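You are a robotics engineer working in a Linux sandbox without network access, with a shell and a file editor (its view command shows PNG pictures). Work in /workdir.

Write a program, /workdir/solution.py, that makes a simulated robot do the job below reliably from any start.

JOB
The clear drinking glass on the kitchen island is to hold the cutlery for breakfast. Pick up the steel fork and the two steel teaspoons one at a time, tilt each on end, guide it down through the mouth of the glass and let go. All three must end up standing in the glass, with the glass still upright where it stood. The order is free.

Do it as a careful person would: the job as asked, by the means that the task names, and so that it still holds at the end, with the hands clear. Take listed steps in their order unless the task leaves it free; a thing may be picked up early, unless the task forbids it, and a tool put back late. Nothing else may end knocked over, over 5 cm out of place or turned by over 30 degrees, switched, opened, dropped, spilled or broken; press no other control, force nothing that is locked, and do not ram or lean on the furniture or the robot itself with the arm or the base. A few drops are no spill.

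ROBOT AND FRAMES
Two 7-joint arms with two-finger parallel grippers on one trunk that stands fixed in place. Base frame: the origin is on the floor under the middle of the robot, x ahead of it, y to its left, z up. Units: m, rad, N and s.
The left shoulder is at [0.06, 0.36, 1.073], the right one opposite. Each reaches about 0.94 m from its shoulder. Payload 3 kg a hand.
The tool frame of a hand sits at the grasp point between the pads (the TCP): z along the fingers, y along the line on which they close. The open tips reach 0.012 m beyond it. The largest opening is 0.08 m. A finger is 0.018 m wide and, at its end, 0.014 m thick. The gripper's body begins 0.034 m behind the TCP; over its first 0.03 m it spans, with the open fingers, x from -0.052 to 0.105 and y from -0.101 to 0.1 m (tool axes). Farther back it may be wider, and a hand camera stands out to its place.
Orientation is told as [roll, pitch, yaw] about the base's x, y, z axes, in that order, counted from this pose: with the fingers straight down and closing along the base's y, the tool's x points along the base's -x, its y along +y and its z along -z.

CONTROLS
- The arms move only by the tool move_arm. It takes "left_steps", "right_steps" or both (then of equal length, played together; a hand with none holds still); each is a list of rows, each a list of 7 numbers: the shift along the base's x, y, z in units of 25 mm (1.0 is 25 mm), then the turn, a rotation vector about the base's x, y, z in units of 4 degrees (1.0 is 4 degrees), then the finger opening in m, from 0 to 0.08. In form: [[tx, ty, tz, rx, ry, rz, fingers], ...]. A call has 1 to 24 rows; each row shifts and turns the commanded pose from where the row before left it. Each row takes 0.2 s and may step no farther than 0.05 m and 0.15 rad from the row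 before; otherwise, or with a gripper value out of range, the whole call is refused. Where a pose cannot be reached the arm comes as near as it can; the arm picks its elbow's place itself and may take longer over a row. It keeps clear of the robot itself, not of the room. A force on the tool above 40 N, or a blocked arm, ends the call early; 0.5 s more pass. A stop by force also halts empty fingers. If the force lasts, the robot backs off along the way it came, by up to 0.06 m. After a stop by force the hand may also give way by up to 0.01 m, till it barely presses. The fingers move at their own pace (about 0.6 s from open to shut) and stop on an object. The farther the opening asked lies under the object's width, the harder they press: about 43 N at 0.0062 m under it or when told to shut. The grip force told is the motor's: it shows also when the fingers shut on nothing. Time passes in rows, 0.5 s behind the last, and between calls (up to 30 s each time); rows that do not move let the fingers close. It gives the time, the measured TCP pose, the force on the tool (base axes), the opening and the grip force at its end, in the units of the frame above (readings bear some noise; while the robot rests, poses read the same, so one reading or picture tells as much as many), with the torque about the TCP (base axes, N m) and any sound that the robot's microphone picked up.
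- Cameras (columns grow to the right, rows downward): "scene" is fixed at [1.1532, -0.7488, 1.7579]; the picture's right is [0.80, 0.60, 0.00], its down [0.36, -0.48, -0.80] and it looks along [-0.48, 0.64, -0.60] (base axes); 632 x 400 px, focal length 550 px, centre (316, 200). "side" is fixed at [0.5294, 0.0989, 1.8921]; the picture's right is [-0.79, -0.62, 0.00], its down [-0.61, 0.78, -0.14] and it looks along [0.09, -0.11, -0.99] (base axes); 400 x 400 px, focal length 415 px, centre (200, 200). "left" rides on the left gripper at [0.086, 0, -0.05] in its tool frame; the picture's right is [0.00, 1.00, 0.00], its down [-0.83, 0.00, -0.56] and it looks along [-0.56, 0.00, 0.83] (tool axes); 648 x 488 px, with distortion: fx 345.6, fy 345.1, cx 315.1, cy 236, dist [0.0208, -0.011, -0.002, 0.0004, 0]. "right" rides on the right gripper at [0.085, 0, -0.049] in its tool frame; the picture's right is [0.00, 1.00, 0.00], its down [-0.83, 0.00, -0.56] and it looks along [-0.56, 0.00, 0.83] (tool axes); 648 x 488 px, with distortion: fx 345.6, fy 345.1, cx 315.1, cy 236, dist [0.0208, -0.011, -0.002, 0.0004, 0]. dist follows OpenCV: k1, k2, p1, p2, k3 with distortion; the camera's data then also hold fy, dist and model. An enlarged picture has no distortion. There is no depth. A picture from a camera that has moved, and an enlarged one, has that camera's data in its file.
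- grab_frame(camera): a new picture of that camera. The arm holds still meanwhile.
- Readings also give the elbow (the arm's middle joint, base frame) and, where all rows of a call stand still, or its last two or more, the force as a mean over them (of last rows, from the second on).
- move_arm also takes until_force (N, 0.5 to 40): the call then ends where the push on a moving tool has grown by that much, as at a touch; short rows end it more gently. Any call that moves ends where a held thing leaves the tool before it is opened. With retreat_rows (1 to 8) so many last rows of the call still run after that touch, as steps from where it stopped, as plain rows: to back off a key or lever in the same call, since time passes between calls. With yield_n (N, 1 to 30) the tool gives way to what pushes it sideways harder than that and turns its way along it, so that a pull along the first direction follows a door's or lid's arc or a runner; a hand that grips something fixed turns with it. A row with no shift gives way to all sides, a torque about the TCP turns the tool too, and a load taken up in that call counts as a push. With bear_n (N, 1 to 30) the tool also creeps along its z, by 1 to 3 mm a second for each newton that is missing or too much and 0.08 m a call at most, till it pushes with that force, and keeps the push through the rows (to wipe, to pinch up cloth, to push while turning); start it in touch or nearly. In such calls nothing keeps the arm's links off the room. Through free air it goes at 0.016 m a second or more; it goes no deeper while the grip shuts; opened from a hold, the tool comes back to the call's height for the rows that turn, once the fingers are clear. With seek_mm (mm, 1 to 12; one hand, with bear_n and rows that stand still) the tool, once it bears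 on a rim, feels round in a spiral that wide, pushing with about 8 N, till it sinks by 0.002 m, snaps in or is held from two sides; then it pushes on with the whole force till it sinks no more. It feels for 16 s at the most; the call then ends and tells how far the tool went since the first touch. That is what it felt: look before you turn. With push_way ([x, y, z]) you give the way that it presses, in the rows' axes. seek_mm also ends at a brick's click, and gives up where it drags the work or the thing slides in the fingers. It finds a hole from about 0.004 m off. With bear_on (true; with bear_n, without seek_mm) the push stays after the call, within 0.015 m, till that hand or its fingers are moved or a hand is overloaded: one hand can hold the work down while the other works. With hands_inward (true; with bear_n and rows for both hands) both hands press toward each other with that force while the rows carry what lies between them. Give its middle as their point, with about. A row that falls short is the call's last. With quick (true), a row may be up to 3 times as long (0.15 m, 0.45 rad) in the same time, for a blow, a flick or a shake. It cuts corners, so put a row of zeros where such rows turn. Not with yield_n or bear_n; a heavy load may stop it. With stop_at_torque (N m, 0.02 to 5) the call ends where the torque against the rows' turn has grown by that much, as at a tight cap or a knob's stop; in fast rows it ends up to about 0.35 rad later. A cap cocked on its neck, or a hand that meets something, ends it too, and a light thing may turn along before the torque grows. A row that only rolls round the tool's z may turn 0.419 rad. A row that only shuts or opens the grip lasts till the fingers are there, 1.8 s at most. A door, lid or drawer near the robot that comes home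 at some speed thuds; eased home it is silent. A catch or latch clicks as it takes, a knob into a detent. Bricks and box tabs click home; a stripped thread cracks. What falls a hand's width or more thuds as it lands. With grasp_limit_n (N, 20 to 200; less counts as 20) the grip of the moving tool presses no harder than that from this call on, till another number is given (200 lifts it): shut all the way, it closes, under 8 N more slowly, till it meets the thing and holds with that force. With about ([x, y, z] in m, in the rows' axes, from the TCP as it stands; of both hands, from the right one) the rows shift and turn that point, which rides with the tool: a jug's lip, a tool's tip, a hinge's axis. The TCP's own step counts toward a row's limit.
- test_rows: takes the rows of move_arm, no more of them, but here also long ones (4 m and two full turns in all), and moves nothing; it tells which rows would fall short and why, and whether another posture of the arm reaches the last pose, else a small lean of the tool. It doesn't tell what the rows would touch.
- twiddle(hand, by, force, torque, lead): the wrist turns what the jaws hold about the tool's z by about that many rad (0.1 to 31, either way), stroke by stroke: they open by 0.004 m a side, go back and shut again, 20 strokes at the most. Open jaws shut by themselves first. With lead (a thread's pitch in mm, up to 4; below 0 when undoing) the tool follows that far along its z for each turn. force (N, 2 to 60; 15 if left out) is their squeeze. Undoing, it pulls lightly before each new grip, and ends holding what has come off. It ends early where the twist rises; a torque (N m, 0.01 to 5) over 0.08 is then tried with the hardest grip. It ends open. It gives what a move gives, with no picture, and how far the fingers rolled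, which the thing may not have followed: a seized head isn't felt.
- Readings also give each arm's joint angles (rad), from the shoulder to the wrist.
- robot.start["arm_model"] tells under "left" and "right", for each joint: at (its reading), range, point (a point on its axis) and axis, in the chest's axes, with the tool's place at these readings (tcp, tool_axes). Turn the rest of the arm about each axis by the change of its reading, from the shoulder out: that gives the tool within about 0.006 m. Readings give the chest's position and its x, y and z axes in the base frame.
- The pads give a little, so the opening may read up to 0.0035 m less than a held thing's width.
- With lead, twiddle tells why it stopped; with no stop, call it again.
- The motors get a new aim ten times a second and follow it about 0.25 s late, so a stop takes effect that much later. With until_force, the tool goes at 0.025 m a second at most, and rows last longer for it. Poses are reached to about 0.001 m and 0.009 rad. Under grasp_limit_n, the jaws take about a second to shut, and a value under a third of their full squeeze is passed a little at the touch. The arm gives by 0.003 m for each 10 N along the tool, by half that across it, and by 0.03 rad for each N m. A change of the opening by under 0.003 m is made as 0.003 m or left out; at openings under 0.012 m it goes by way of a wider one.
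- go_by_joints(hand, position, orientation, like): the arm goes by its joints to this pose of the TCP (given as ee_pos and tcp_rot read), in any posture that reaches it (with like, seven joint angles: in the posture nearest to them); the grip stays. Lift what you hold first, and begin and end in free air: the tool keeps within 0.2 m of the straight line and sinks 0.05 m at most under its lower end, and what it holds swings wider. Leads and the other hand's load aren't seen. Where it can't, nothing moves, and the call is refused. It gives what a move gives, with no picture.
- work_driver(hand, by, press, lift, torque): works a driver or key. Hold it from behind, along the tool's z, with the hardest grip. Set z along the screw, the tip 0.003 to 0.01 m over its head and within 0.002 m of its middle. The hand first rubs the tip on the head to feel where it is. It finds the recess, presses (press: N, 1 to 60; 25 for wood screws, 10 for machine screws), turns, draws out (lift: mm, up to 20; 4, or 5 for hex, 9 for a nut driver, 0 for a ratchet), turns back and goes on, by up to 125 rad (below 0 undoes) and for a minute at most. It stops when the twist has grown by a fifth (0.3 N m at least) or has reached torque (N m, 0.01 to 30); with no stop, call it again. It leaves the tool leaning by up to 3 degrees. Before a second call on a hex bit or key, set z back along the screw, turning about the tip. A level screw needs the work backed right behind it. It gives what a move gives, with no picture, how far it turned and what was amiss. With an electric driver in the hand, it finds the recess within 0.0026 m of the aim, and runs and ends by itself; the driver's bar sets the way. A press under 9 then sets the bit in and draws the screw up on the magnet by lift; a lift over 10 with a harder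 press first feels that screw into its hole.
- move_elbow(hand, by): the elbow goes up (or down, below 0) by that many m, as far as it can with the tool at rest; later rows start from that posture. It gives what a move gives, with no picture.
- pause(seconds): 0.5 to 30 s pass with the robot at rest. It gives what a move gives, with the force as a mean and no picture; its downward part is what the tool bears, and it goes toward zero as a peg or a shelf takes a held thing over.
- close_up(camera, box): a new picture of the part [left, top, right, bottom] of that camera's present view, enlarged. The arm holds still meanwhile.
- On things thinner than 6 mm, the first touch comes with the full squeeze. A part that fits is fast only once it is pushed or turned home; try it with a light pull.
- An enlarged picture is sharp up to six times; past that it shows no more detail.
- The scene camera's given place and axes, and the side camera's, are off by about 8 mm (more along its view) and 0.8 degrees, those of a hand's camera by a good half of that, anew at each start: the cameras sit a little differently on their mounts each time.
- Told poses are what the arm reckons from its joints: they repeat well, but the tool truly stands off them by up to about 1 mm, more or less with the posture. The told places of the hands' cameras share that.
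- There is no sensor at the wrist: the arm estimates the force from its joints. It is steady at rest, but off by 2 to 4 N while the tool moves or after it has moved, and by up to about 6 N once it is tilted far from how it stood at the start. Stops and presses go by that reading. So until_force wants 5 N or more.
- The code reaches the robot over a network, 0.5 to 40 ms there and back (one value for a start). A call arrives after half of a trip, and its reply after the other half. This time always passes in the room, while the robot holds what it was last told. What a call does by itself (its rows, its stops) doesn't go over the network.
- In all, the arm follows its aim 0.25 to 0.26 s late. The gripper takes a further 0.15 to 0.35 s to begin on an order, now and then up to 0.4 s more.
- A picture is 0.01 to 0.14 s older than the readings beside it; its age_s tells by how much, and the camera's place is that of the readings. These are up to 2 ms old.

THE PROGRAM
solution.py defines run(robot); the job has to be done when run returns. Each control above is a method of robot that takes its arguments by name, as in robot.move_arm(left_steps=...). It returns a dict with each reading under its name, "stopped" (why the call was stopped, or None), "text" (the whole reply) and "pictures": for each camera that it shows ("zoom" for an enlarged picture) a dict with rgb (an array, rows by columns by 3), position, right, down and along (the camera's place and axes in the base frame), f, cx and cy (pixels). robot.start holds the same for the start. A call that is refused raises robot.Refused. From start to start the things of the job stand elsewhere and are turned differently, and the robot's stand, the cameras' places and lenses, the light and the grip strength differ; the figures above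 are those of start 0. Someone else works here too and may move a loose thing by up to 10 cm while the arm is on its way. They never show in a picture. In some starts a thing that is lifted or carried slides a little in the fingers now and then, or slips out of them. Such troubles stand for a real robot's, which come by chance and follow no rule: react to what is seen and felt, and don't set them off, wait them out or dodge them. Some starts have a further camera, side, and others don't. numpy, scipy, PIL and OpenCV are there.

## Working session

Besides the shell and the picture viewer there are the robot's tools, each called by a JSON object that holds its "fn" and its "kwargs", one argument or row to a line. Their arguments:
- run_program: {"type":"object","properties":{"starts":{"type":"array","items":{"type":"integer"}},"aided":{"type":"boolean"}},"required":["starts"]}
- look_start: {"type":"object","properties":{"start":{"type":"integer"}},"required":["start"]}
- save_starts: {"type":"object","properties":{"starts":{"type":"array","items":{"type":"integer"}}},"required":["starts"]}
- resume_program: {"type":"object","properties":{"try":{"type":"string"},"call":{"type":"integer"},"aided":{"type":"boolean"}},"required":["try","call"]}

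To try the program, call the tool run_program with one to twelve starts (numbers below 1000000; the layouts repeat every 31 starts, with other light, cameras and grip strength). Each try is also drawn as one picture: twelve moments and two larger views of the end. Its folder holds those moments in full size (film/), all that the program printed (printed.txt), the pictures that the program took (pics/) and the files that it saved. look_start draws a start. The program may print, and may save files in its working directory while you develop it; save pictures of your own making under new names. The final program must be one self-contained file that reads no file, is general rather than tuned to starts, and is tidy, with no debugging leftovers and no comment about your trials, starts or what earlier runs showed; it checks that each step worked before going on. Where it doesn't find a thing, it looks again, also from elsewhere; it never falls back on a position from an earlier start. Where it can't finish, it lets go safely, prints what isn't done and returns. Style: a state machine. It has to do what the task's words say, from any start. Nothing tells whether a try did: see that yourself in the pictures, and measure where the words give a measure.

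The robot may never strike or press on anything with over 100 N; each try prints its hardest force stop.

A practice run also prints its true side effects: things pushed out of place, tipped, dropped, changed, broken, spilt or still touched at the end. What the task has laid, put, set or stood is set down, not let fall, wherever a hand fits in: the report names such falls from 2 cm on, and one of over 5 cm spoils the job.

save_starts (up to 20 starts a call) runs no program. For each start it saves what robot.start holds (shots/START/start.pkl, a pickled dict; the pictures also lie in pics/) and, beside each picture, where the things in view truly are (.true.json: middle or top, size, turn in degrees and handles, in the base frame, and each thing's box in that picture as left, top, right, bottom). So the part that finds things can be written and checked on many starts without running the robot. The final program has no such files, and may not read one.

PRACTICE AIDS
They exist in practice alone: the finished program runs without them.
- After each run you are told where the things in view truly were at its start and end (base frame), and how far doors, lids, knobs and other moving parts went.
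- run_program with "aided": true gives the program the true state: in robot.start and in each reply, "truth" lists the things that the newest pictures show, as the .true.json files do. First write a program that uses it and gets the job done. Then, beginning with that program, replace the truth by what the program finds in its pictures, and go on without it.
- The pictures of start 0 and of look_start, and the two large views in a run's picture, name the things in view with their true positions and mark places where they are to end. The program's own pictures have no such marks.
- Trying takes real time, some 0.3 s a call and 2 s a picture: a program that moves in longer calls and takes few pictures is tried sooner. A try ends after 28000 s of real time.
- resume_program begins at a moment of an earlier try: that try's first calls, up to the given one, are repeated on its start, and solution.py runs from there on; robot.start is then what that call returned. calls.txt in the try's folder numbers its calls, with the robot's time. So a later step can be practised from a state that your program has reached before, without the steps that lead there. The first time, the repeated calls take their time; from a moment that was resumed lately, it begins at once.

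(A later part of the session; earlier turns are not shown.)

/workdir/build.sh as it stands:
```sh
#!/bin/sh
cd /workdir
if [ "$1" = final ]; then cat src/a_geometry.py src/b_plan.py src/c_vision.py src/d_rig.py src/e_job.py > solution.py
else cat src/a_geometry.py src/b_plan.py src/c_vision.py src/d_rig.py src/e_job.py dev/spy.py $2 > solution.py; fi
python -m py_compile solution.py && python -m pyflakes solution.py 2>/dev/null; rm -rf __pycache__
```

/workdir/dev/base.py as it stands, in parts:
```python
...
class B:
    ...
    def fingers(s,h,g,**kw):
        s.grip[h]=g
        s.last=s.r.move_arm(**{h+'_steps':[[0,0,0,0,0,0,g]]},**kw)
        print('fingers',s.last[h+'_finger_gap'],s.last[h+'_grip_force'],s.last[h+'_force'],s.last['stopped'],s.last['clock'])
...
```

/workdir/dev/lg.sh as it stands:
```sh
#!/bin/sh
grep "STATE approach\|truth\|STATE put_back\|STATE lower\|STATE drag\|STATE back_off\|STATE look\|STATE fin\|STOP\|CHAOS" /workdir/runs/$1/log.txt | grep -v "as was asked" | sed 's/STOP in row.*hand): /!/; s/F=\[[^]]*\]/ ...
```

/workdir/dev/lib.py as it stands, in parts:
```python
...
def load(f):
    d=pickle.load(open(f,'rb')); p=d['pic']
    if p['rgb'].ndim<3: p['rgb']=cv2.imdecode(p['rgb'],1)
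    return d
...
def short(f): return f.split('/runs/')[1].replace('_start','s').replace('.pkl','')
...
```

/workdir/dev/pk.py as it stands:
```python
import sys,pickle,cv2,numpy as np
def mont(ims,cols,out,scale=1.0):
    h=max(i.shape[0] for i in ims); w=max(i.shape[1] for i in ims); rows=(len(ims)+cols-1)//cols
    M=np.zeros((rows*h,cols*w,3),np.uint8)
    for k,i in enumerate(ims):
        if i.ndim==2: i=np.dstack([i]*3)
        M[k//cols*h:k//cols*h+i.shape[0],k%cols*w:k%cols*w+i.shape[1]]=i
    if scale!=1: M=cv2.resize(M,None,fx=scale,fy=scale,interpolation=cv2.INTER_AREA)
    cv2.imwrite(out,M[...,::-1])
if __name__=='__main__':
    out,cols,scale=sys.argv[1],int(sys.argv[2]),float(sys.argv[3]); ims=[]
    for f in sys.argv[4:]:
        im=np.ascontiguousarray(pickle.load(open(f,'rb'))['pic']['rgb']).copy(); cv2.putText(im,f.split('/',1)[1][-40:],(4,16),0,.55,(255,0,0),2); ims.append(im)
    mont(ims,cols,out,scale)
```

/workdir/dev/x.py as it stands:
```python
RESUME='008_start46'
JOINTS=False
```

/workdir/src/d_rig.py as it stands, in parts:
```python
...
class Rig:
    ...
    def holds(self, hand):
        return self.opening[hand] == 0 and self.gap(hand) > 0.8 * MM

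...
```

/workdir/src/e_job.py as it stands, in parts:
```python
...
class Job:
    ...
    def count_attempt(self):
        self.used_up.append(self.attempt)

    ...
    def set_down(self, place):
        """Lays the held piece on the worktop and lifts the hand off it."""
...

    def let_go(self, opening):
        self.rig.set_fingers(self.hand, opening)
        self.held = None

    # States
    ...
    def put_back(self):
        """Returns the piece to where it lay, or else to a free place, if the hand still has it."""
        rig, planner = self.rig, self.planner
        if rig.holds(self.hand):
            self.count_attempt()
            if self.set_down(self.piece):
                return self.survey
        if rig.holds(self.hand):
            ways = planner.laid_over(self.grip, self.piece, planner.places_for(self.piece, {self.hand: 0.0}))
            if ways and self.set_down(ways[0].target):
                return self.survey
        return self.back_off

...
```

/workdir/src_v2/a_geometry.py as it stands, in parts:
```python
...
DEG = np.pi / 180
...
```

```bash
cd /workdir/dev && ./lg.sh 021_start46 150; ls ../runs/021_start46 | grep pkl | grep -v survey | tr '\n' ' '; python - <<'EOF'
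from lib import *
for f in sorted(glob.glob('/workdir/runs/021_start46/*_*.pkl')):
    if any(k in f for k in('confirm','look_into','approach')):
        d=load(f); print(short(f),[(k,round(a/DEG)) for k,a in d['standing']],[(k,np.round(o[:2],2)) for k,o,_ in d['lying']])
EOF
```

```text
  ('fork', (0.828, -0.137, 0.919), -141.0, 99)
  ('sp', (0.912, -0.18, 0.977), -172.0, 54)
  ('sp', (0.922, -0.192, 0.981), -151.0, 60)
  ('tumbler', (0.9, -0.185, 0.956), 175.0, 0)
look_into_glass 
approach fork [ 0.83 -0.137] -139 P0 right s=10 f=100 l=40 r=0 c=3.65 o=0 -> [ 0.760 -0.078] -139
approach fork [ 0.823 -0.126] -141 P3 right s=10 f=100 l=40 r=0 c=3.61 o=0 -> [ 0.754 -0.068] -141
drag 
back_off 
  ('fork', (0.757, -0.079, 0.919), -141.0, 99)
look_into_glass 
approach fork [ 0.751 -0.075] -142 P3 right s=6 f=0 l=0 r=0 c=0.81 o=24 -> [ 0.673 -0.113] -100
  ('fork', (0.689, -0.12, 0.919), -102.0, 99)
approach fork [ 0.674 -0.114] -100 P3 right s=-25 f=0 l=27 r=0 c=0.02 o=28 
 [89] t=878.3 r move n=21 [ 0.730 -0.138 1.019] h=-125 l=14 r=0 gap=0.0 !slip
  ('fork', (0.67, -0.107, 0.919), -139.0, 100)
put_back 
back_off 
  ('fork', (0.67, -0.108, 0.919), -139.0, 99)
look_into_glass 
approach fork [ 0.666 -0.102] -140 P3 right s=-25 f=0 l=27 r=0 c=0.35 o=28 
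lower 
  ('sp', (0.911, -0.18, 0.977), -171.0, 54)
  ('sp', (0.922, -0.191, 0.981), -151.0, 60)
  ('tumbler', (0.899, -0.185, 0.956), 176.0, 0)
  ('fork', (0.926, -0.167, 1.001), -155.0, 133)
  ('sp', (0.913, -0.175, 0.978), -177.0, 55)
  ('sp', (0.919, -0.19, 0.981), -150.0, 59)
  ('tumbler', (0.9, -0.185, 0.956), 176.0, 0)
look_into_glass 
finish 
007_look_into_glass_right.pkl 008_approach_right.pkl 009_approach_right.pkl 010_descend_right.pkl 017_look_into_glass_right.pkl 018_approach_right.pkl 019_descend_right.pkl 020_approach_right.pkl 021_descend_right.pkl 028_look_into_glass_right.pkl 029_approach_right.pkl 030_descend_right.pkl 031_carry_right.pkl 032_tilt_on_end_right.pkl 033_confirm_right.pkl 040_look_into_glass_right.pkl 021s46/007_look_into_glass_right [] [('fork', array([ 0.83, -0.14]))]
021s46/008_approach_right [('teaspoon', 12)] [('fork', array([ 0.83, -0.14]))]
021s46/009_approach_right [('teaspoon', 12)] [('fork', array([ 0.82, -0.13]))]
021s46/017_look_into_glass_right [('teaspoon', 12)] [('fork', array([ 0.75, -0.08]))]
021s46/018_approach_right [('teaspoon', 13)] [('fork', array([ 0.75, -0.08]))]
021s46/020_approach_right [('teaspoon', 13)] [('fork', array([ 0.67, -0.11]))]
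021s46/028_look_into_glass_right [('teaspoon', 13)] [('fork', array([ 0.67, -0.1 ]))]
021s46/029_approach_right [('teaspoon', 11)] [('fork', array([ 0.67, -0.1 ]))]
021s46/033_confirm_right [('teaspoon', 11), ('fork', 12)] []
021s46/040_look_into_glass_right [('teaspoon', 34), ('fork', 31)] []
```

```bash
cd /workdir && ./build.sh final; wc -l solution.py; grep -n "pickle\|open(\|log(\|truth" solution.py; df -h /workdir | tail -1
```

```text
1597 solution.py
749:        self.tone = cv2.GaussianBlur(np.log(np.maximum(rgb, 0) + 20), (0, 0), 0.7)
/dev/vda        252G  5.4G   76G   7% /
```

{"fn": "run_program", "kwargs": {
  "starts": [124,125,126,127,128,129,130,131,132,133,134,135],
  "aided": false
}}

```text
start 124: the program ran to its end; ended at 286 s after 172 calls; force stops 0; side effects: none; picture: runs/022_start124/film.png
truly, at the start (base frame, m): fork middle [0.767, 0.208, 0.921], turned -32.0 degrees; tumbler middle [0.77, 0.041, 0.956], turned 151.0 degrees; teaspoon middle [0.793, -0.056, 0.917], turned -166.0 degrees; teaspoon middle [0.619, -0.174, 0.917], turned 99.0 degrees
truly, at the end (base frame, m): fork middle [0.798, 0.045, 1.002], turned -172.0 degrees; tumbler middle [0.77, 0.041, 0.956], turned 151.0 degrees; teaspoon middle [0.798, 0.042, 0.985], turned -130.0 degrees; teaspoon middle [0.796, 0.05, 0.985], turned -111.0 degrees
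truly, parts that move: island middle top drawer slides from 0 (shut) to 360 (open) mm: 0 at the start, 0 to 0 on the way, 0 at the end; island right drawer slides from 0 (shut) to 360 (open) mm: 0 at the start, 0 to 0 on the way, 0 at the end; island middle second drawer slides from 0 (shut) to 360 (open) mm: 0 at the start, 0 to 0 on the way, 0 at the end; island left drawer slides from 0 (shut) to 360 (open) mm: 0 at the start, 0 to 0 on the way, 0 at the end; kitchen scale tare button slides from 0 (shut) to 2 (open) mm: -0 at the start, -0 to -0 on the way, -0 at the end
Done: the fork and both teaspoons stand in the glass.

start 125: the program ran to its end; ended at 242 s after 148 calls; force stops 0; side effects: none; picture: runs/022_start125/film.png
truly, at the start (base frame, m): fork middle [0.66, 0.225, 0.921], turned 68.0 degrees; tumbler middle [0.9, -0.035, 0.956], turned -106.0 degrees; teaspoon middle [0.698, -0.055, 0.917], turned -161.0 degrees; teaspoon middle [0.628, -0.216, 0.917], turned 14.0 degrees
truly, at the end (base frame, m): fork middle [0.924, -0.018, 1.002], turned -146.0 degrees; tumbler middle [0.9, -0.035, 0.956], turned -106.0 degrees; teaspoon middle [0.926, -0.025, 0.986], turned 155.0 degrees; teaspoon middle [0.928, -0.02, 0.988], turned 160.0 degrees
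truly, parts that move: island middle top drawer slides from 0 (shut) to 360 (open) mm: 0 at the start, 0 to 0 on the way, 0 at the end; island right drawer slides from 0 (shut) to 360 (open) mm: 0 at the start, 0 to 0 on the way, 0 at the end; island middle second drawer slides from 0 (shut) to 360 (open) mm: 0 at the start, 0 to 0 on the way, 0 at the end; island left drawer slides from 0 (shut) to 360 (open) mm: 0 at the start, 0 to 0 on the way, 0 at the end
Done: the fork and both teaspoons stand in the glass.

start 126: the program ran to its end; ended at 218 s after 138 calls; force stops 0; side effects: none; picture: runs/022_start126/film.png
truly, at the start (base frame, m): fork middle [0.725, 0.055, 0.921], turned 24.0 degrees; tumbler middle [0.877, -0.115, 0.956], turned 105.0 degrees; teaspoon middle [0.812, -0.299, 0.917], turned 70.0 degrees; teaspoon middle [0.707, -0.103, 0.917], turned -17.0 degrees
truly, at the end (base frame, m): fork middle [0.905, -0.116, 1.002], turned -179.0 degrees; tumbler middle [0.877, -0.115, 0.956], turned 105.0 degrees; teaspoon middle [0.906, -0.118, 0.985], turned -140.0 degrees; teaspoon middle [0.904, -0.108, 0.984], turned -116.0 degrees
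truly, parts that move: island middle top drawer slides from 0 (shut) to 360 (open) mm: 0 at the start, 0 to 0 on the way, 0 at the end; island middle second drawer slides from 0 (shut) to 360 (open) mm: 0 at the start, 0 to 0 on the way, 0 at the end; island right drawer slides from 0 (shut) to 360 (open) mm: 0 at the start, 0 to 0 on the way, 0 at the end
Done: the fork and both teaspoons stand in the glass.

start 127: the program ran to its end; ended at 166 s after 106 calls; force stops 0; side effects: none; picture: runs/022_start127/film.png
truly, at the start (base frame, m): fork middle [0.776, 0.209, 0.921], turned 25.0 degrees; tumbler middle [0.869, 0.038, 0.956], turned -176.0 degrees; teaspoon middle [0.687, -0.004, 0.917], turned -82.0 degrees; teaspoon middle [0.639, -0.145, 0.917], turned -161.0 degrees
truly, at the end (base frame, m): fork middle [0.889, 0.049, 1.006], turned -152.0 degrees; tumbler middle [0.869, 0.038, 0.956], turned -176.0 degrees; teaspoon middle [0.892, 0.048, 0.986], turned -136.0 degrees; teaspoon middle [0.896, 0.05, 0.987], turned -136.0 degrees
truly, parts that move: island middle top drawer slides from 0 (shut) to 360 (open) mm: 0 at the start, 0 to 0 on the way, 0 at the end; island right drawer slides from 0 (shut) to 360 (open) mm: 0 at the start, 0 to 0 on the way, 0 at the end; island middle second drawer slides from 0 (shut) to 360 (open) mm: 0 at the start, 0 to 0 on the way, 0 at the end; island left drawer slides from 0 (shut) to 360 (open) mm: 0 at the start, 0 to 0 on the way, 0 at the end
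Done: the fork and both teaspoons stand in the glass.

start 128: the program ran to its end; ended at 438 s after 250 calls; force stops 0; side effects: none; picture: runs/022_start128/film.png
truly, at the start (base frame, m): fork middle [0.75, 0.185, 0.921], turned -41.0 degrees; tumbler middle [0.837, -0.146, 0.956], turned 136.0 degrees; teaspoon middle [0.697, -0.251, 0.917], turned 14.0 degrees; teaspoon middle [0.647, -0.119, 0.917], turned -52.0 degrees
truly, at the end (base frame, m): fork middle [0.86, -0.138, 1.005], turned -164.0 degrees; tumbler middle [0.837, -0.146, 0.956], turned 136.0 degrees; teaspoon middle [0.866, -0.142, 0.986], turned -151.0 degrees; teaspoon middle [0.864, -0.149, 0.985], turned -160.0 degrees
truly, parts that move: island middle top drawer slides from 0 (shut) to 360 (open) mm: 0 at the start, 0 to 0 on the way, 0 at the end; island right drawer slides from 0 (shut) to 360 (open) mm: 0 at the start, 0 to 0 on the way, 0 at the end; island middle second drawer slides from 0 (shut) to 360 (open) mm: 0 at the start, 0 to 0 on the way, 0 at the end; kitchen scale tare button slides from 0 (shut) to 2 (open) mm: -0 at the start, -0 to -0 on the way, -0 at the end; island left drawer slides from 0 (shut) to 360 (open) mm: 0 at the start, 0 to 0 on the way, 0 at the end
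Done: the fork and both teaspoons stand in the glass.

start 129: the program ran to its end; ended at 187 s after 117 calls; force stops 0; side effects: none; picture: runs/022_start129/film.png
truly, at the start (base frame, m): fork middle [0.688, 0.137, 0.921], turned -40.0 degrees; tumbler middle [0.85, -0.088, 0.956], turned 134.0 degrees; teaspoon middle [0.699, -0.232, 0.917], turned 116.0 degrees; teaspoon middle [0.584, -0.172, 0.917], turned 119.0 degrees
truly, at the end (base frame, m): fork middle [0.858, -0.084, 1.013], turned -146.0 degrees; tumbler middle [0.85, -0.088, 0.956], turned 134.0 degrees; teaspoon middle [0.87, -0.072, 0.984], turned -169.0 degrees; teaspoon middle [0.868, -0.078, 0.982], turned -177.0 degrees
truly, parts that move: island right drawer slides from 0 (shut) to 360 (open) mm: 0 at the start, 0 to 0 on the way, 0 at the end; island middle top drawer slides from 0 (shut) to 360 (open) mm: 0 at the start, 0 to 0 on the way, 0 at the end; island middle second drawer slides from 0 (shut) to 360 (open) mm: 0 at the start, 0 to 0 on the way, 0 at the end
Done: the fork and both teaspoons stand in the glass.

start 130: the program ran to its end; ended at 256 s after 154 calls; force stops 0; side effects: none; picture: runs/022_start130/film.png
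truly, at the start (base frame, m): fork middle [0.67, -0.013, 0.921], turned 177.0 degrees; tumbler middle [0.87, 0.088, 0.956], turned -38.0 degrees; teaspoon middle [0.721, -0.198, 0.917], turned -153.0 degrees; teaspoon middle [0.571, -0.215, 0.917], turned -54.0 degrees
truly, at the end (base frame, m): fork middle [0.893, 0.082, 1.005], turned 167.0 degrees; tumbler middle [0.87, 0.088, 0.956], turned -38.0 degrees; teaspoon middle [0.895, 0.079, 0.986], turned 145.0 degrees; teaspoon middle [0.9, 0.083, 0.987], turned 157.0 degrees
truly, parts that move: kitchen scale tare button slides from 0 (shut) to 2 (open) mm: -0 at the start, -0 to -0 on the way, -0 at the end; island middle top drawer slides from 0 (shut) to 360 (open) mm: 0 at the start, 0 to 0 on the way, 0 at the end; island middle second drawer slides from 0 (shut) to 360 (open) mm: 0 at the start, 0 to 0 on the way, 0 at the end; island right drawer slides from 0 (shut) to 360 (open) mm: 0 at the start, 0 to 0 on the way, 0 at the end
Done: the fork and both teaspoons stand in the glass.

start 131: the program ran to its end; ended at 197 s after 123 calls; force stops 0; side effects: none; picture: runs/022_start131/film.png
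truly, at the start (base frame, m): fork middle [0.694, 0.226, 0.921], turned -114.0 degrees; tumbler middle [0.962, 0.144, 0.956], turned 56.0 degrees; teaspoon middle [0.732, -0.152, 0.917], turned 65.0 degrees; teaspoon middle [0.654, -0.154, 0.917], turned -88.0 degrees
truly, at the end (base frame, m): fork middle [0.989, 0.146, 1.003], turned -176.0 degrees; tumbler middle [0.962, 0.144, 0.956], turned 56.0 degrees; teaspoon middle [0.989, 0.151, 0.985], turned 146.0 degrees; teaspoon middle [0.989, 0.141, 0.984], turned 125.0 degrees
truly, parts that move: kitchen scale tare button slides from 0 (shut) to 2 (open) mm: -0 at the start, -0 to -0 on the way, -0 at the end; island middle top drawer slides from 0 (shut) to 360 (open) mm: 0 at the start, 0 to 0 on the way, 0 at the end; island middle second drawer slides from 0 (shut) to 360 (open) mm: 0 at the start, 0 to 0 on the way, 0 at the end; island left drawer slides from 0 (shut) to 360 (open) mm: 0 at the start, 0 to 0 on the way, 0 at the end
Done: the fork and both teaspoons stand in the glass.

start 132: the program ran to its end; ended at 225 s after 142 calls; force stops 0; side effects: none; picture: runs/022_start132/film.png
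truly, at the start (base frame, m): fork middle [0.79, 0.139, 0.921], turned -105.0 degrees; tumbler middle [0.953, -0.182, 0.956], turned 98.0 degrees; teaspoon middle [0.802, -0.288, 0.917], turned 147.0 degrees; teaspoon middle [0.652, -0.185, 0.917], turned -154.0 degrees
truly, at the end (base frame, m): fork middle [0.975, -0.174, 1.005], turned -161.0 degrees; tumbler middle [0.953, -0.182, 0.956], turned 98.0 degrees; teaspoon middle [0.979, -0.177, 0.985], turned 171.0 degrees; teaspoon middle [0.981, -0.171, 0.987], turned -175.0 degrees
truly, parts that move: island right drawer slides from 0 (shut) to 360 (open) mm: 0 at the start, 0 to 0 on the way, 0 at the end; island middle top drawer slides from 0 (shut) to 360 (open) mm: 0 at the start, 0 to 0 on the way, 0 at the end; island middle second drawer slides from 0 (shut) to 360 (open) mm: 0 at the start, 0 to 0 on the way, 0 at the end; island left drawer slides from 0 (shut) to 360 (open) mm: 0 at the start, 0 to 0 on the way, 0 at the end
Done: the fork and both teaspoons stand in the glass.

start 133: the program ran to its end; ended at 185 s after 125 calls; force stops 0; side effects: none; picture: runs/022_start133/film.png
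truly, at the start (base frame, m): fork middle [0.639, 0.053, 0.921], turned -99.0 degrees; tumbler middle [0.897, 0.036, 0.956], turned 41.0 degrees; teaspoon middle [0.73, -0.346, 0.917], turned 138.0 degrees; teaspoon middle [0.629, -0.244, 0.917], turned -169.0 degrees
truly, at the end (base frame, m): fork middle [0.917, 0.054, 1.003], turned -138.0 degrees; tumbler middle [0.897, 0.036, 0.956], turned 41.0 degrees; teaspoon middle [0.92, 0.05, 0.984], turned 161.0 degrees; teaspoon middle [0.914, 0.058, 0.984], turned -176.0 degrees
truly, parts that move: island middle top drawer slides from 0 (shut) to 360 (open) mm: 0 at the start, 0 to 0 on the way, 0 at the end; kitchen scale tare button slides from 0 (shut) to 2 (open) mm: -0 at the start, -0 to -0 on the way, -0 at the end; island right drawer slides from 0 (shut) to 360 (open) mm: 0 at the start, 0 to 0 on the way, 0 at the end; island middle second drawer slides from 0 (shut) to 360 (open) mm: 0 at the start, 0 to 0 on the way, 0 at the end; island left drawer slides from 0 (shut) to 360 (open) mm: 0 at the start, 0 to 0 on the way, 0 at the end
Done: the fork and both teaspoons stand in the glass.

start 134: the program ran to its end; ended at 198 s after 127 calls; force stops 0; side effects: none; picture: runs/022_start134/film.png
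truly, at the start (base frame, m): fork middle [0.738, 0.101, 0.921], turned 13.0 degrees; tumbler middle [0.972, 0.199, 0.956], turned 2.0 degrees; teaspoon middle [0.78, -0.204, 0.917], turned 97.0 degrees; teaspoon middle [0.749, -0.048, 0.917], turned -113.0 degrees
truly, at the end (base frame, m): fork middle [0.997, 0.187, 1.003], turned 152.0 degrees; tumbler middle [0.972, 0.199, 0.956], turned 2.0 degrees; teaspoon middle [0.994, 0.182, 0.984], turned -169.0 degrees; teaspoon middle [0.998, 0.192, 0.984], turned -146.0 degrees
truly, parts that move: island middle top drawer slides from 0 (shut) to 360 (open) mm: 0 at the start, 0 to 0 on the way, 0 at the end; kitchen scale tare button slides from 0 (shut) to 2 (open) mm: -0 at the start, -0 to -0 on the way, -0 at the end; island right drawer slides from 0 (shut) to 360 (open) mm: 0 at the start, 0 to 0 on the way, 0 at the end; island middle second drawer slides from 0 (shut) to 360 (open) mm: 0 at the start, 0 to 0 on the way, 0 at the end
Done: the fork and both teaspoons stand in the glass.

start 135: the program ran to its end; ended at 212 s after 136 calls; force stops 0; side effects: none; picture: runs/022_start135/film.png
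truly, at the start (base frame, m): fork middle [0.798, 0.227, 0.921], turned -39.0 degrees; tumbler middle [0.738, 0.008, 0.956], turned -72.0 degrees; teaspoon middle [0.836, -0.201, 0.917], turned -121.0 degrees; teaspoon middle [0.71, -0.148, 0.917], turned 67.0 degrees
truly, at the end (base frame, m): fork middle [0.729, 0.005, 1.018], turned -171.0 degrees; tumbler middle [0.738, 0.008, 0.956], turned -72.0 degrees; teaspoon middle [0.75, 0.015, 0.979], turned -138.0 degrees; teaspoon middle [0.757, 0.015, 0.981], turned -143.0 degrees
truly, parts that move: island middle top drawer slides from 0 (shut) to 360 (open) mm: 0 at the start, 0 to 0 on the way, 0 at the end; island middle second drawer slides from 0 (shut) to 360 (open) mm: 0 at the start, 0 to 0 on the way, 0 at the end; island right drawer slides from 0 (shut) to 360 (open) mm: 0 at the start, 0 to 0 on the way, 0 at the end; island left drawer slides from 0 (shut) to 360 (open) mm: 0 at the start, 0 to 0 on the way, 0 at the end; kitchen scale tare button slides from 0 (shut) to 2 (open) mm: -0 at the start, -0 to -0 on the way, -0 at the end
Done: the fork and both teaspoons stand in the glass.
```

View /workdir/runs/022_start135/film.png

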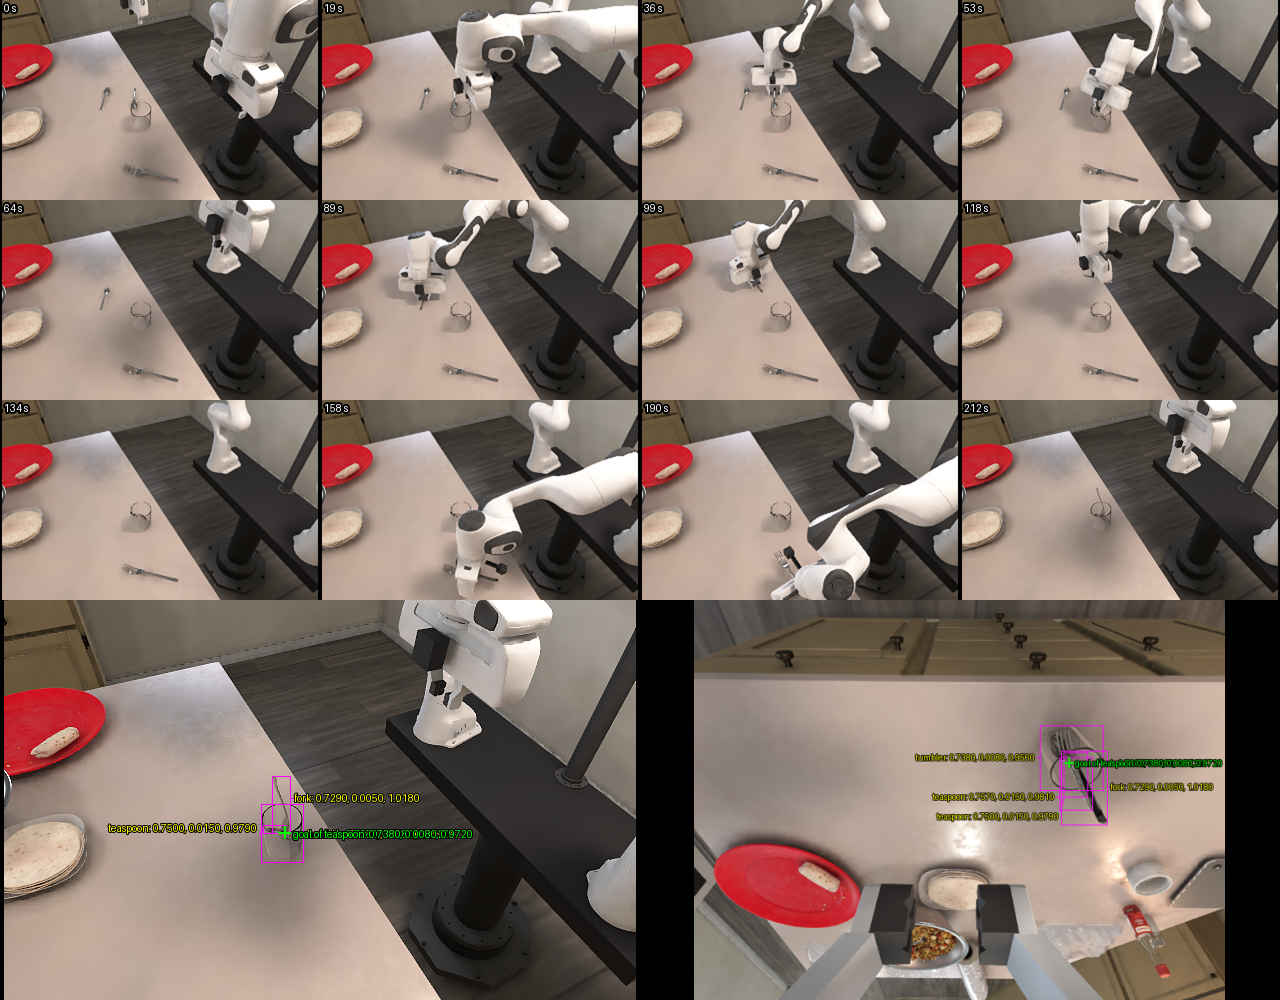

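```bash
cd /workdir/runs/022_start135 && ls . film pics | head -90; cat printed.txt; tail -12 calls.txt; grep -c . calls.txt; awk '{print $4}' calls.txt | sort | uniq -c
```

```text
.:
calls.txt
film
film.png
pics
printed.txt
solution.py

film:
00_0s.png
01_19s.png
02_36s.png
03_53s.png
04_64s.png
05_89s.png
06_99s.png
07_118s.png
08_134s.png
09_158s.png
10_190s.png
11_212s.png

pics:
000_left.json
000_left.png
000_right.json
000_right.png
000_scene.json
000_scene.png
000_side.json
000_side.png
005_left.json
005_left.png
006_right.json
006_right.png
013_left.json
013_left.png
020_right.json
020_right.png
022_right.json
022_right.png
032_right.json
032_right.png
035_right.json
035_right.png
043_right.json
043_right.png
049_left.json
049_left.png
050_right.json
050_right.png
057_right.json
057_right.png
059_right.json
059_right.png
077_right.json
077_right.png
080_right.json
080_right.png
090_right.json
090_right.png
093_right.json
093_right.png
100_right.json
100_right.png
106_left.json
106_left.png
107_right.json
107_right.png
113_left.json
113_left.png
115_left.json
115_left.png
134_left.json
134_left.png
136_left.json
136_left.png
145_left.json
145_left.png
148_left.json
148_left.png
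155_left.json
155_left.png
160_left.json
160_left.png
161_right.json
161_right.png
Done: the fork and both teaspoons stand in the glass.
125 201.8 s move_arm
126 202.7 s move_arm
127 204.2 s move_arm
128 204.3 s test_rows
129 206.6 s move_arm
130 206.6 s grab_frame
131 207.4 s test_rows
132 209.5 s move_arm
133 209.6 s test_rows
134 211.9 s move_arm
135 211.9 s grab_frame
136 212.0 s grab_frame
136
     28 grab_frame
     79 move_arm
     29 test_rows
```

```bash
cd /workdir/dev && cat > ends.py <<'EOF'
import glob,sys,json,cv2,numpy as np
ims=[]
for r in sorted(glob.glob(f'/workdir/runs/{sys.argv[1]}_start*')):
    best=None
    for j in sorted(glob.glob(r+'/pics/*.json'))[::-1]:
        d=json.load(open(j)); p=np.array(d['position'])
        if p[2]<1.30 or best is None: best=j
        if p[2]<1.30: break
    im=cv2.imread(best.replace('.json','.png')); im=im[:360,70:570]
    cv2.putText(im,r.split('/')[-1]+' '+best.split('/')[-1],(4,18),0,.6,(0,0,255),2); ims.append(cv2.resize(im,None,fx=.75,fy=.75,interpolation=cv2.INTER_AREA))
while len(ims)%4: ims.append(0*ims[0])
cv2.imwrite('/workdir/v/a.png',np.vstack([np.hstack(ims[i:i+4]) for i in range(0,len(ims),4)]))
EOF
python ends.py 022
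```

```text
(no output)
```

View /workdir/v/a.png

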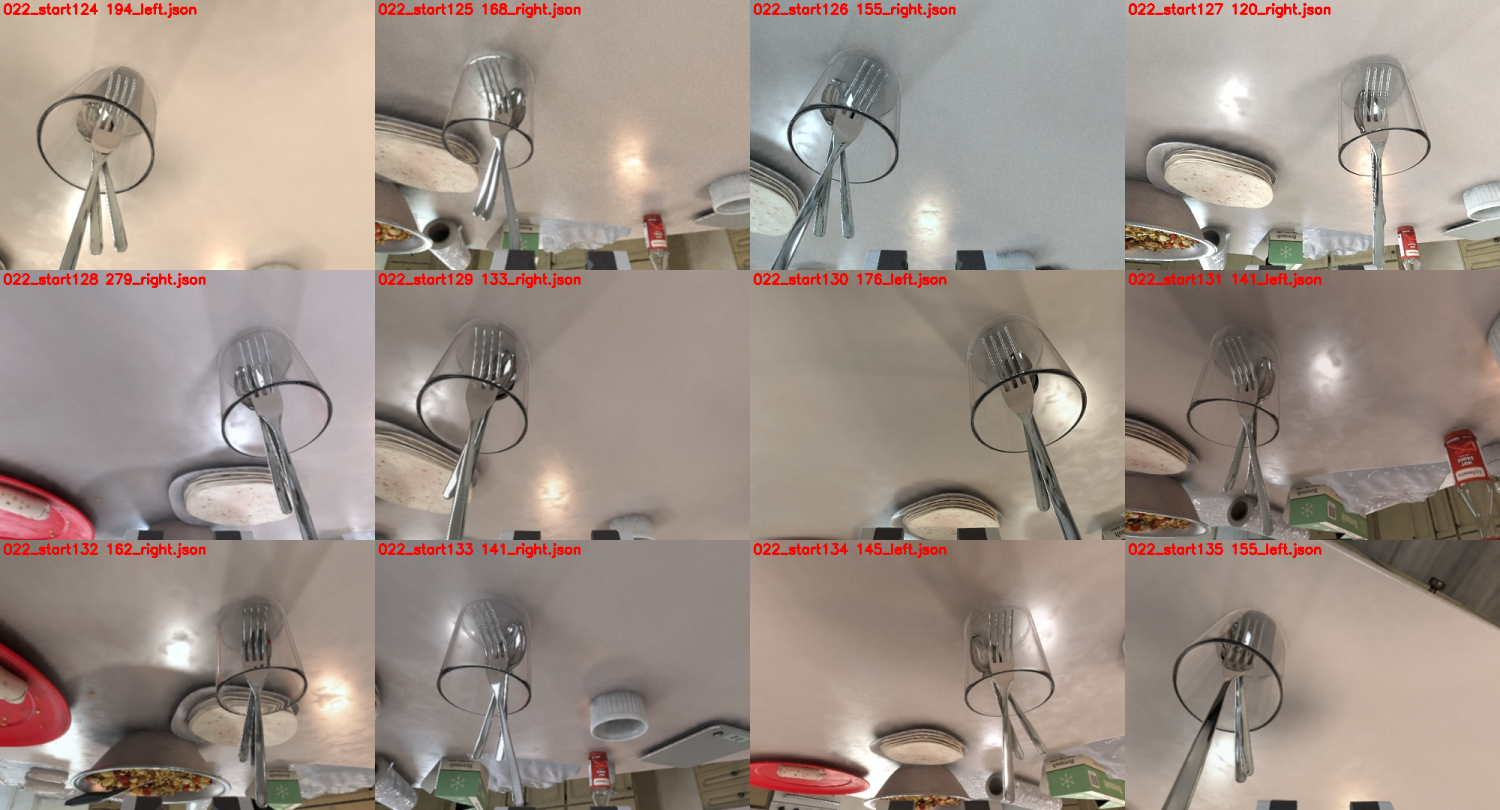

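```bash
cd /workdir && python - <<'EOF'
p='src/e_job.py'; s=open(p).read()
s=s.replace('''    def let_go(self, opening):
''','''    def let_go(self, opening):
        if self.held is not None and not self.rig.holds(self.hand):
            print(f"The {self.held.kind} slipped out of the fingers.")
''')
s=s.replace('''        if rig.holds(self.hand):
            self.count_attempt()
            if self.set_down(self.piece):''','''        if rig.holds(self.hand):
            print(f"The {self.piece.kind} can't go in as it is held; putting it down again.")
            self.count_attempt()
            if self.set_down(self.piece):''')
open(p,'w').write(s)
EOF
cp dev/chaos.py dev/x.py; echo "JOINTS=True" >> dev/x.py; ./build.sh dev dev/x.py
```

```text
(no output)
```

{"fn": "run_program", "kwargs": {
  "starts": [64,66,67,69,70,72,73,74,76,81,84,91],
  "aided": true
}}

```text
start 64: the program ran to its end; ended at 595 s after 341 calls; force stops 0; side effects: none; picture: runs/023_start64/film.png
truly, at the start (base frame, m): fork middle [0.725, 0.055, 0.921], turned 24.0 degrees; tumbler middle [0.877, -0.115, 0.956], turned 105.0 degrees; teaspoon middle [0.812, -0.299, 0.917], turned 70.0 degrees; teaspoon middle [0.707, -0.103, 0.917], turned -17.0 degrees
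truly, at the end (base frame, m): fork middle [0.905, -0.117, 1.002], turned 175.0 degrees; tumbler middle [0.877, -0.115, 0.956], turned 105.0 degrees; teaspoon middle [0.905, -0.121, 0.985], turned -143.0 degrees; teaspoon middle [0.904, -0.109, 0.984], turned -118.0 degrees
truly, parts that move: island middle top drawer slides from 0 (shut) to 360 (open) mm: 0 at the start, 0 to 0 on the way, 0 at the end; island right drawer slides from 0 (shut) to 360 (open) mm: 0 at the start, 0 to 0 on the way, 0 at the end; island middle second drawer slides from 0 (shut) to 360 (open) mm: 0 at the start, 0 to 0 on the way, 0 at the end
The teaspoon slipped out of the fingers.
The fork slipped out of the fingers.
Done: the fork and both teaspoons stand in the glass.

start 66: the program ran to its end; ended at 562 s after 335 calls; force stops 0; side effects: none; picture: runs/023_start66/film.png
truly, at the start (base frame, m): fork middle [0.75, 0.185, 0.921], turned -41.0 degrees; tumbler middle [0.837, -0.146, 0.956], turned 136.0 degrees; teaspoon middle [0.697, -0.251, 0.917], turned 14.0 degrees; teaspoon middle [0.647, -0.119, 0.917], turned -52.0 degrees
truly, at the end (base frame, m): fork middle [0.862, -0.149, 1.005], turned 174.0 degrees; tumbler middle [0.837, -0.146, 0.956], turned 136.0 degrees; teaspoon middle [0.863, -0.158, 0.985], turned -170.0 degrees; teaspoon middle [0.863, -0.135, 0.985], turned 153.0 degrees
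truly, parts that move: island middle top drawer slides from 0 (shut) to 360 (open) mm: 0 at the start, 0 to 0 on the way, 0 at the end; island middle second drawer slides from 0 (shut) to 360 (open) mm: 0 at the start, 0 to 0 on the way, 0 at the end; island right drawer slides from 0 (shut) to 360 (open) mm: 0 at the start, 0 to 0 on the way, 0 at the end; kitchen scale tare button slides from 0 (shut) to 2 (open) mm: -0 at the start, -0 to -0 on the way, -0 at the end; island left drawer slides from 0 (shut) to 360 (open) mm: 0 at the start, 0 to 0 on the way, 0 at the end
Done: the fork and both teaspoons stand in the glass.

start 67: the program ran to its end; ended at 463 s after 279 calls; force stops 0; side effects: none; picture: runs/023_start67/film.png
truly, at the start (base frame, m): fork middle [0.688, 0.137, 0.921], turned -40.0 degrees; tumbler middle [0.85, -0.088, 0.956], turned 134.0 degrees; teaspoon middle [0.699, -0.232, 0.917], turned 116.0 degrees; teaspoon middle [0.584, -0.172, 0.917], turned 119.0 degrees
truly, at the end (base frame, m): fork middle [0.873, -0.084, 1.006], turned -168.0 degrees; tumbler middle [0.85, -0.088, 0.956], turned 134.0 degrees; teaspoon middle [0.875, -0.077, 0.985], turned -151.0 degrees; teaspoon middle [0.879, -0.084, 0.987], turned -161.0 degrees
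truly, parts that move: island middle top drawer slides from 0 (shut) to 360 (open) mm: 0 at the start, 0 to 0 on the way, 0 at the end; island right drawer slides from 0 (shut) to 360 (open) mm: 0 at the start, 0 to 0 on the way, 0 at the end; island middle second drawer slides from 0 (shut) to 360 (open) mm: 0 at the start, 0 to 0 on the way, 0 at the end
The teaspoon can't go in as it is held; putting it down again.
Done: the fork and both teaspoons stand in the glass.

start 69: the program ran to its end; ended at 532 s after 314 calls; force stops 0; side effects: none; picture: runs/023_start69/film.png
truly, at the start (base frame, m): fork middle [0.694, 0.226, 0.921], turned -114.0 degrees; tumbler middle [0.962, 0.144, 0.956], turned 56.0 degrees; teaspoon middle [0.732, -0.152, 0.917], turned 65.0 degrees; teaspoon middle [0.654, -0.154, 0.917], turned -88.0 degrees
truly, at the end (base frame, m): fork middle [0.99, 0.139, 1.003], turned 170.0 degrees; tumbler middle [0.962, 0.144, 0.956], turned 56.0 degrees; teaspoon middle [0.989, 0.13, 0.988], turned 141.0 degrees; teaspoon middle [0.99, 0.143, 0.985], turned 129.0 degrees
truly, parts that move: kitchen scale tare button slides from 0 (shut) to 2 (open) mm: -0 at the start, -0 to -0 on the way, -0 at the end; island middle top drawer slides from 0 (shut) to 360 (open) mm: 0 at the start, 0 to 0 on the way, 0 at the end; island right drawer slides from 0 (shut) to 360 (open) mm: 0 at the start, 0 to 0 on the way, 0 at the end; island middle second drawer slides from 0 (shut) to 360 (open) mm: 0 at the start, 0 to 0 on the way, 0 at the end; island left drawer slides from 0 (shut) to 360 (open) mm: 0 at the start, 0 to 0 on the way, 0 at the end
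The fork slipped out of the fingers.
The fork slipped out of the fingers.
Done: the fork and both teaspoons stand in the glass.

start 70: the program ran to its end; ended at 656 s after 389 calls; force stops 0; side effects: none; picture: runs/023_start70/film.png
truly, at the start (base frame, m): fork middle [0.79, 0.139, 0.921], turned -105.0 degrees; tumbler middle [0.953, -0.182, 0.956], turned 98.0 degrees; teaspoon middle [0.802, -0.288, 0.917], turned 147.0 degrees; teaspoon middle [0.652, -0.185, 0.917], turned -154.0 degrees
truly, at the end (base frame, m): fork middle [0.978, -0.17, 1.002], turned -154.0 degrees; tumbler middle [0.953, -0.182, 0.956], turned 98.0 degrees; teaspoon middle [0.976, -0.166, 0.984], turned 166.0 degrees; teaspoon middle [0.98, -0.177, 0.984], turned 143.0 degrees
truly, parts that move: island right drawer slides from 0 (shut) to 360 (open) mm: 0 at the start, 0 to 0 on the way, 0 at the end; island middle top drawer slides from 0 (shut) to 360 (open) mm: 0 at the start, 0 to 0 on the way, 0 at the end; island middle second drawer slides from 0 (shut) to 360 (open) mm: 0 at the start, 0 to 0 on the way, 0 at the end; island left drawer slides from 0 (shut) to 360 (open) mm: 0 at the start, 0 to 0 on the way, 0 at the end
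The teaspoon can't go in as it is held; putting it down again.
Done: the fork and both teaspoons stand in the glass.

start 72: the program ran to its end; ended at 508 s after 306 calls; force stops 0; side effects: none; picture: runs/023_start72/film.png
truly, at the start (base frame, m): fork middle [0.738, 0.101, 0.921], turned 13.0 degrees; tumbler middle [0.972, 0.199, 0.956], turned 2.0 degrees; teaspoon middle [0.78, -0.204, 0.917], turned 98.0 degrees; teaspoon middle [0.749, -0.048, 0.917], turned -112.0 degrees
truly, at the end (base frame, m): fork middle [0.994, 0.198, 1.007], turned 179.0 degrees; tumbler middle [0.972, 0.199, 0.956], turned 2.0 degrees; teaspoon middle [0.996, 0.209, 0.984], turned 156.0 degrees; teaspoon middle [0.997, 0.187, 0.984], turned -157.0 degrees
truly, parts that move: island middle top drawer slides from 0 (shut) to 360 (open) mm: 0 at the start, 0 to 0 on the way, 0 at the end; kitchen scale tare button slides from 0 (shut) to 2 (open) mm: -0 at the start, -0 to -0 on the way, -0 at the end; island right drawer slides from 0 (shut) to 360 (open) mm: 0 at the start, 0 to 0 on the way, 0 at the end; island middle second drawer slides from 0 (shut) to 360 (open) mm: 0 at the start, 0 to 0 on the way, 0 at the end; island left drawer slides from 0 (shut) to 360 (open) mm: 0 at the start, 0 to 0 on the way, 0 at the end
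Done: the fork and both teaspoons stand in the glass.

start 73: the program ran to its end; ended at 468 s after 279 calls; force stops 0; side effects: none; picture: runs/023_start73/film.png
truly, at the start (base frame, m): fork middle [0.798, 0.227, 0.921], turned -39.0 degrees; tumbler middle [0.738, 0.008, 0.956], turned -72.0 degrees; teaspoon middle [0.836, -0.201, 0.917], turned -121.0 degrees; teaspoon middle [0.71, -0.148, 0.917], turned 67.0 degrees
truly, at the end (base frame, m): fork middle [0.769, 0.022, 1.001], turned -168.0 degrees; tumbler middle [0.738, 0.008, 0.956], turned -72.0 degrees; teaspoon middle [0.754, 0.006, 0.978], turned -155.0 degrees; teaspoon middle [0.746, -0.002, 0.977], turned 118.0 degrees
truly, parts that move: island middle top drawer slides from 0 (shut) to 360 (open) mm: 0 at the start, 0 to 0 on the way, 0 at the end; island right drawer slides from 0 (shut) to 360 (open) mm: 0 at the start, 0 to 0 on the way, 0 at the end; island middle second drawer slides from 0 (shut) to 360 (open) mm: 0 at the start, 0 to 0 on the way, 0 at the end; island left drawer slides from 0 (shut) to 360 (open) mm: 0 at the start, 0 to 0 on the way, 0 at the end; kitchen scale tare button slides from 0 (shut) to 2 (open) mm: -0 at the start, -0 to -0 on the way, -0 at the end; dial turns from 0 (shut) to 355 (open) degrees: 0 at the start, 0 to 0 on the way, 0 at the end
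Done: the fork and both teaspoons stand in the glass.

start 74: the program ran to its end; ended at 442 s after 255 calls; force stops 0; side effects: fork on the floor; fork was dropped, not set down; picture: runs/023_start74/film.png
truly, at the start (base frame, m): fork middle [0.781, 0.24, 0.921], turned 170.0 degrees; tumbler middle [0.754, 0.05, 0.956], turned 112.0 degrees; teaspoon middle [0.726, -0.171, 0.917], turned -7.0 degrees; teaspoon middle [0.595, -0.15, 0.917], turned -90.0 degrees
truly, at the end (base frame, m): fork middle [0.503, 0.182, 0.011], turned -101.0 degrees; tumbler middle [0.754, 0.05, 0.956], turned 112.0 degrees; teaspoon middle [0.756, 0.052, 0.988], turned 144.0 degrees; teaspoon middle [0.766, 0.043, 0.978], turned 144.0 degrees
truly, parts that move: island middle top drawer slides from 0 (shut) to 360 (open) mm: 0 at the start, 0 to 0 on the way, 0 at the end; island right drawer slides from 0 (shut) to 360 (open) mm: 0 at the start, 0 to 0 on the way, 0 at the end; island middle second drawer slides from 0 (shut) to 360 (open) mm: 0 at the start, 0 to 0 on the way, 0 at the end; kitchen scale tare button slides from 0 (shut) to 2 (open) mm: -0 at the start, -0 to -0 on the way, -0 at the end; island left drawer slides from 0 (shut) to 360 (open) mm: 0 at the start, 0 to 0 on the way, 0 at the end
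Not done: a fork was not found.

start 76: the program ran to its end; ended at 424 s after 266 calls; force stops 0; side effects: none; picture: runs/023_start76/film.png
truly, at the start (base frame, m): fork middle [0.718, 0.206, 0.921], turned -97.0 degrees; tumbler middle [0.691, 0.026, 0.956], turned -125.0 degrees; teaspoon middle [0.857, -0.24, 0.917], turned 112.0 degrees; teaspoon middle [0.699, -0.132, 0.917], turned 112.0 degrees
truly, at the end (base frame, m): fork middle [0.705, 0.055, 1.002], turned -126.0 degrees; tumbler middle [0.691, 0.026, 0.956], turned -125.0 degrees; teaspoon middle [0.711, 0.04, 0.985], turned -95.0 degrees; teaspoon middle [0.708, 0.029, 0.979], turned -128.0 degrees
truly, parts that move: island middle top drawer slides from 0 (shut) to 360 (open) mm: 0 at the start, 0 to 0 on the way, 0 at the end; island right drawer slides from 0 (shut) to 360 (open) mm: 0 at the start, 0 to 0 on the way, 0 at the end; island middle second drawer slides from 0 (shut) to 360 (open) mm: 0 at the start, 0 to 0 on the way, 0 at the end; island left drawer slides from 0 (shut) to 360 (open) mm: 0 at the start, 0 to 0 on the way, 0 at the end
Done: the fork and both teaspoons stand in the glass.

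start 81: the program ran to its end; ended at 473 s after 300 calls; force stops 0; side effects: none; picture: runs/023_start81/film.png
truly, at the start (base frame, m): fork middle [0.83, 0.147, 0.921], turned -136.0 degrees; tumbler middle [0.693, 0.069, 0.956], turned 82.0 degrees; teaspoon middle [0.804, -0.059, 0.917], turned -158.0 degrees; teaspoon middle [0.665, -0.194, 0.917], turned -100.0 degrees
truly, at the end (base frame, m): fork middle [0.693, 0.068, 1.016], turned -148.0 degrees; tumbler middle [0.693, 0.069, 0.956], turned 82.0 degrees; teaspoon middle [0.708, 0.08, 0.982], turned -143.0 degrees; teaspoon middle [0.713, 0.082, 0.983], turned -147.0 degrees
truly, parts that move: island middle top drawer slides from 0 (shut) to 360 (open) mm: 0 at the start, 0 to 0 on the way, 0 at the end; island right drawer slides from 0 (shut) to 360 (open) mm: 0 at the start, 0 to 0 on the way, 0 at the end; island middle second drawer slides from 0 (shut) to 360 (open) mm: 0 at the start, 0 to 0 on the way, 0 at the end; kitchen scale tare button slides from 0 (shut) to 2 (open) mm: -0 at the start, -0 to -0 on the way, -0 at the end; island left drawer slides from 0 (shut) to 360 (open) mm: 0 at the start, 0 to 0 on the way, 0 at the end; dial turns from 0 (shut) to 355 (open) degrees: 0 at the start, 0 to 0 on the way, 0 at the end
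Done: the fork and both teaspoons stand in the glass.

start 84: the program ran to its end; ended at 769 s after 423 calls; force stops 0; side effects: none; picture: runs/023_start84/film.png
truly, at the start (base frame, m): fork middle [0.829, 0.109, 0.921], turned 166.0 degrees; tumbler middle [0.953, -0.168, 0.956], turned -102.0 degrees; teaspoon middle [0.801, -0.173, 0.917], turned -96.0 degrees; teaspoon middle [0.707, -0.181, 0.917], turned -60.0 degrees
truly, at the end (base frame, m): fork middle [0.986, -0.176, 1.0], turned 177.0 degrees; tumbler middle [0.953, -0.168, 0.956], turned -102.0 degrees; teaspoon middle [0.951, -0.156, 0.978], turned -81.0 degrees; teaspoon middle [0.955, -0.151, 0.98], turned -116.0 degrees
truly, parts that move: island right drawer slides from 0 (shut) to 360 (open) mm: 0 at the start, 0 to 0 on the way, 0 at the end; island middle top drawer slides from 0 (shut) to 360 (open) mm: 0 at the start, 0 to 0 on the way, 0 at the end; island middle second drawer slides from 0 (shut) to 360 (open) mm: 0 at the start, 0 to 0 on the way, 0 at the end
Done: the fork and both teaspoons stand in the glass.

start 91: the program ran to its end; ended at 473 s after 284 calls; force stops 0; side effects: none; picture: runs/023_start91/film.png
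truly, at the start (base frame, m): fork middle [0.754, 0.108, 0.921], turned 164.0 degrees; tumbler middle [0.941, -0.212, 0.956], turned -83.0 degrees; teaspoon middle [0.703, -0.119, 0.917], turned -38.0 degrees; teaspoon middle [0.674, -0.247, 0.917], turned 166.0 degrees
truly, at the end (base frame, m): fork middle [0.971, -0.206, 1.002], turned -161.0 degrees; tumbler middle [0.941, -0.212, 0.956], turned -83.0 degrees; teaspoon middle [0.953, -0.203, 0.978], turned -165.0 degrees; teaspoon middle [0.959, -0.208, 0.98], turned -176.0 degrees
truly, parts that move: island right drawer slides from 0 (shut) to 360 (open) mm: 0 at the start, 0 to 0 on the way, 0 at the end; island middle top drawer slides from 0 (shut) to 360 (open) mm: 0 at the start, 0 to 0 on the way, 0 at the end; island middle second drawer slides from 0 (shut) to 360 (open) mm: 0 at the start, 0 to 0 on the way, 0 at the end; island left drawer slides from 0 (shut) to 360 (open) mm: 0 at the start, 0 to 0 on the way, 0 at the end
Done: the fork and both teaspoons stand in the glass.
```

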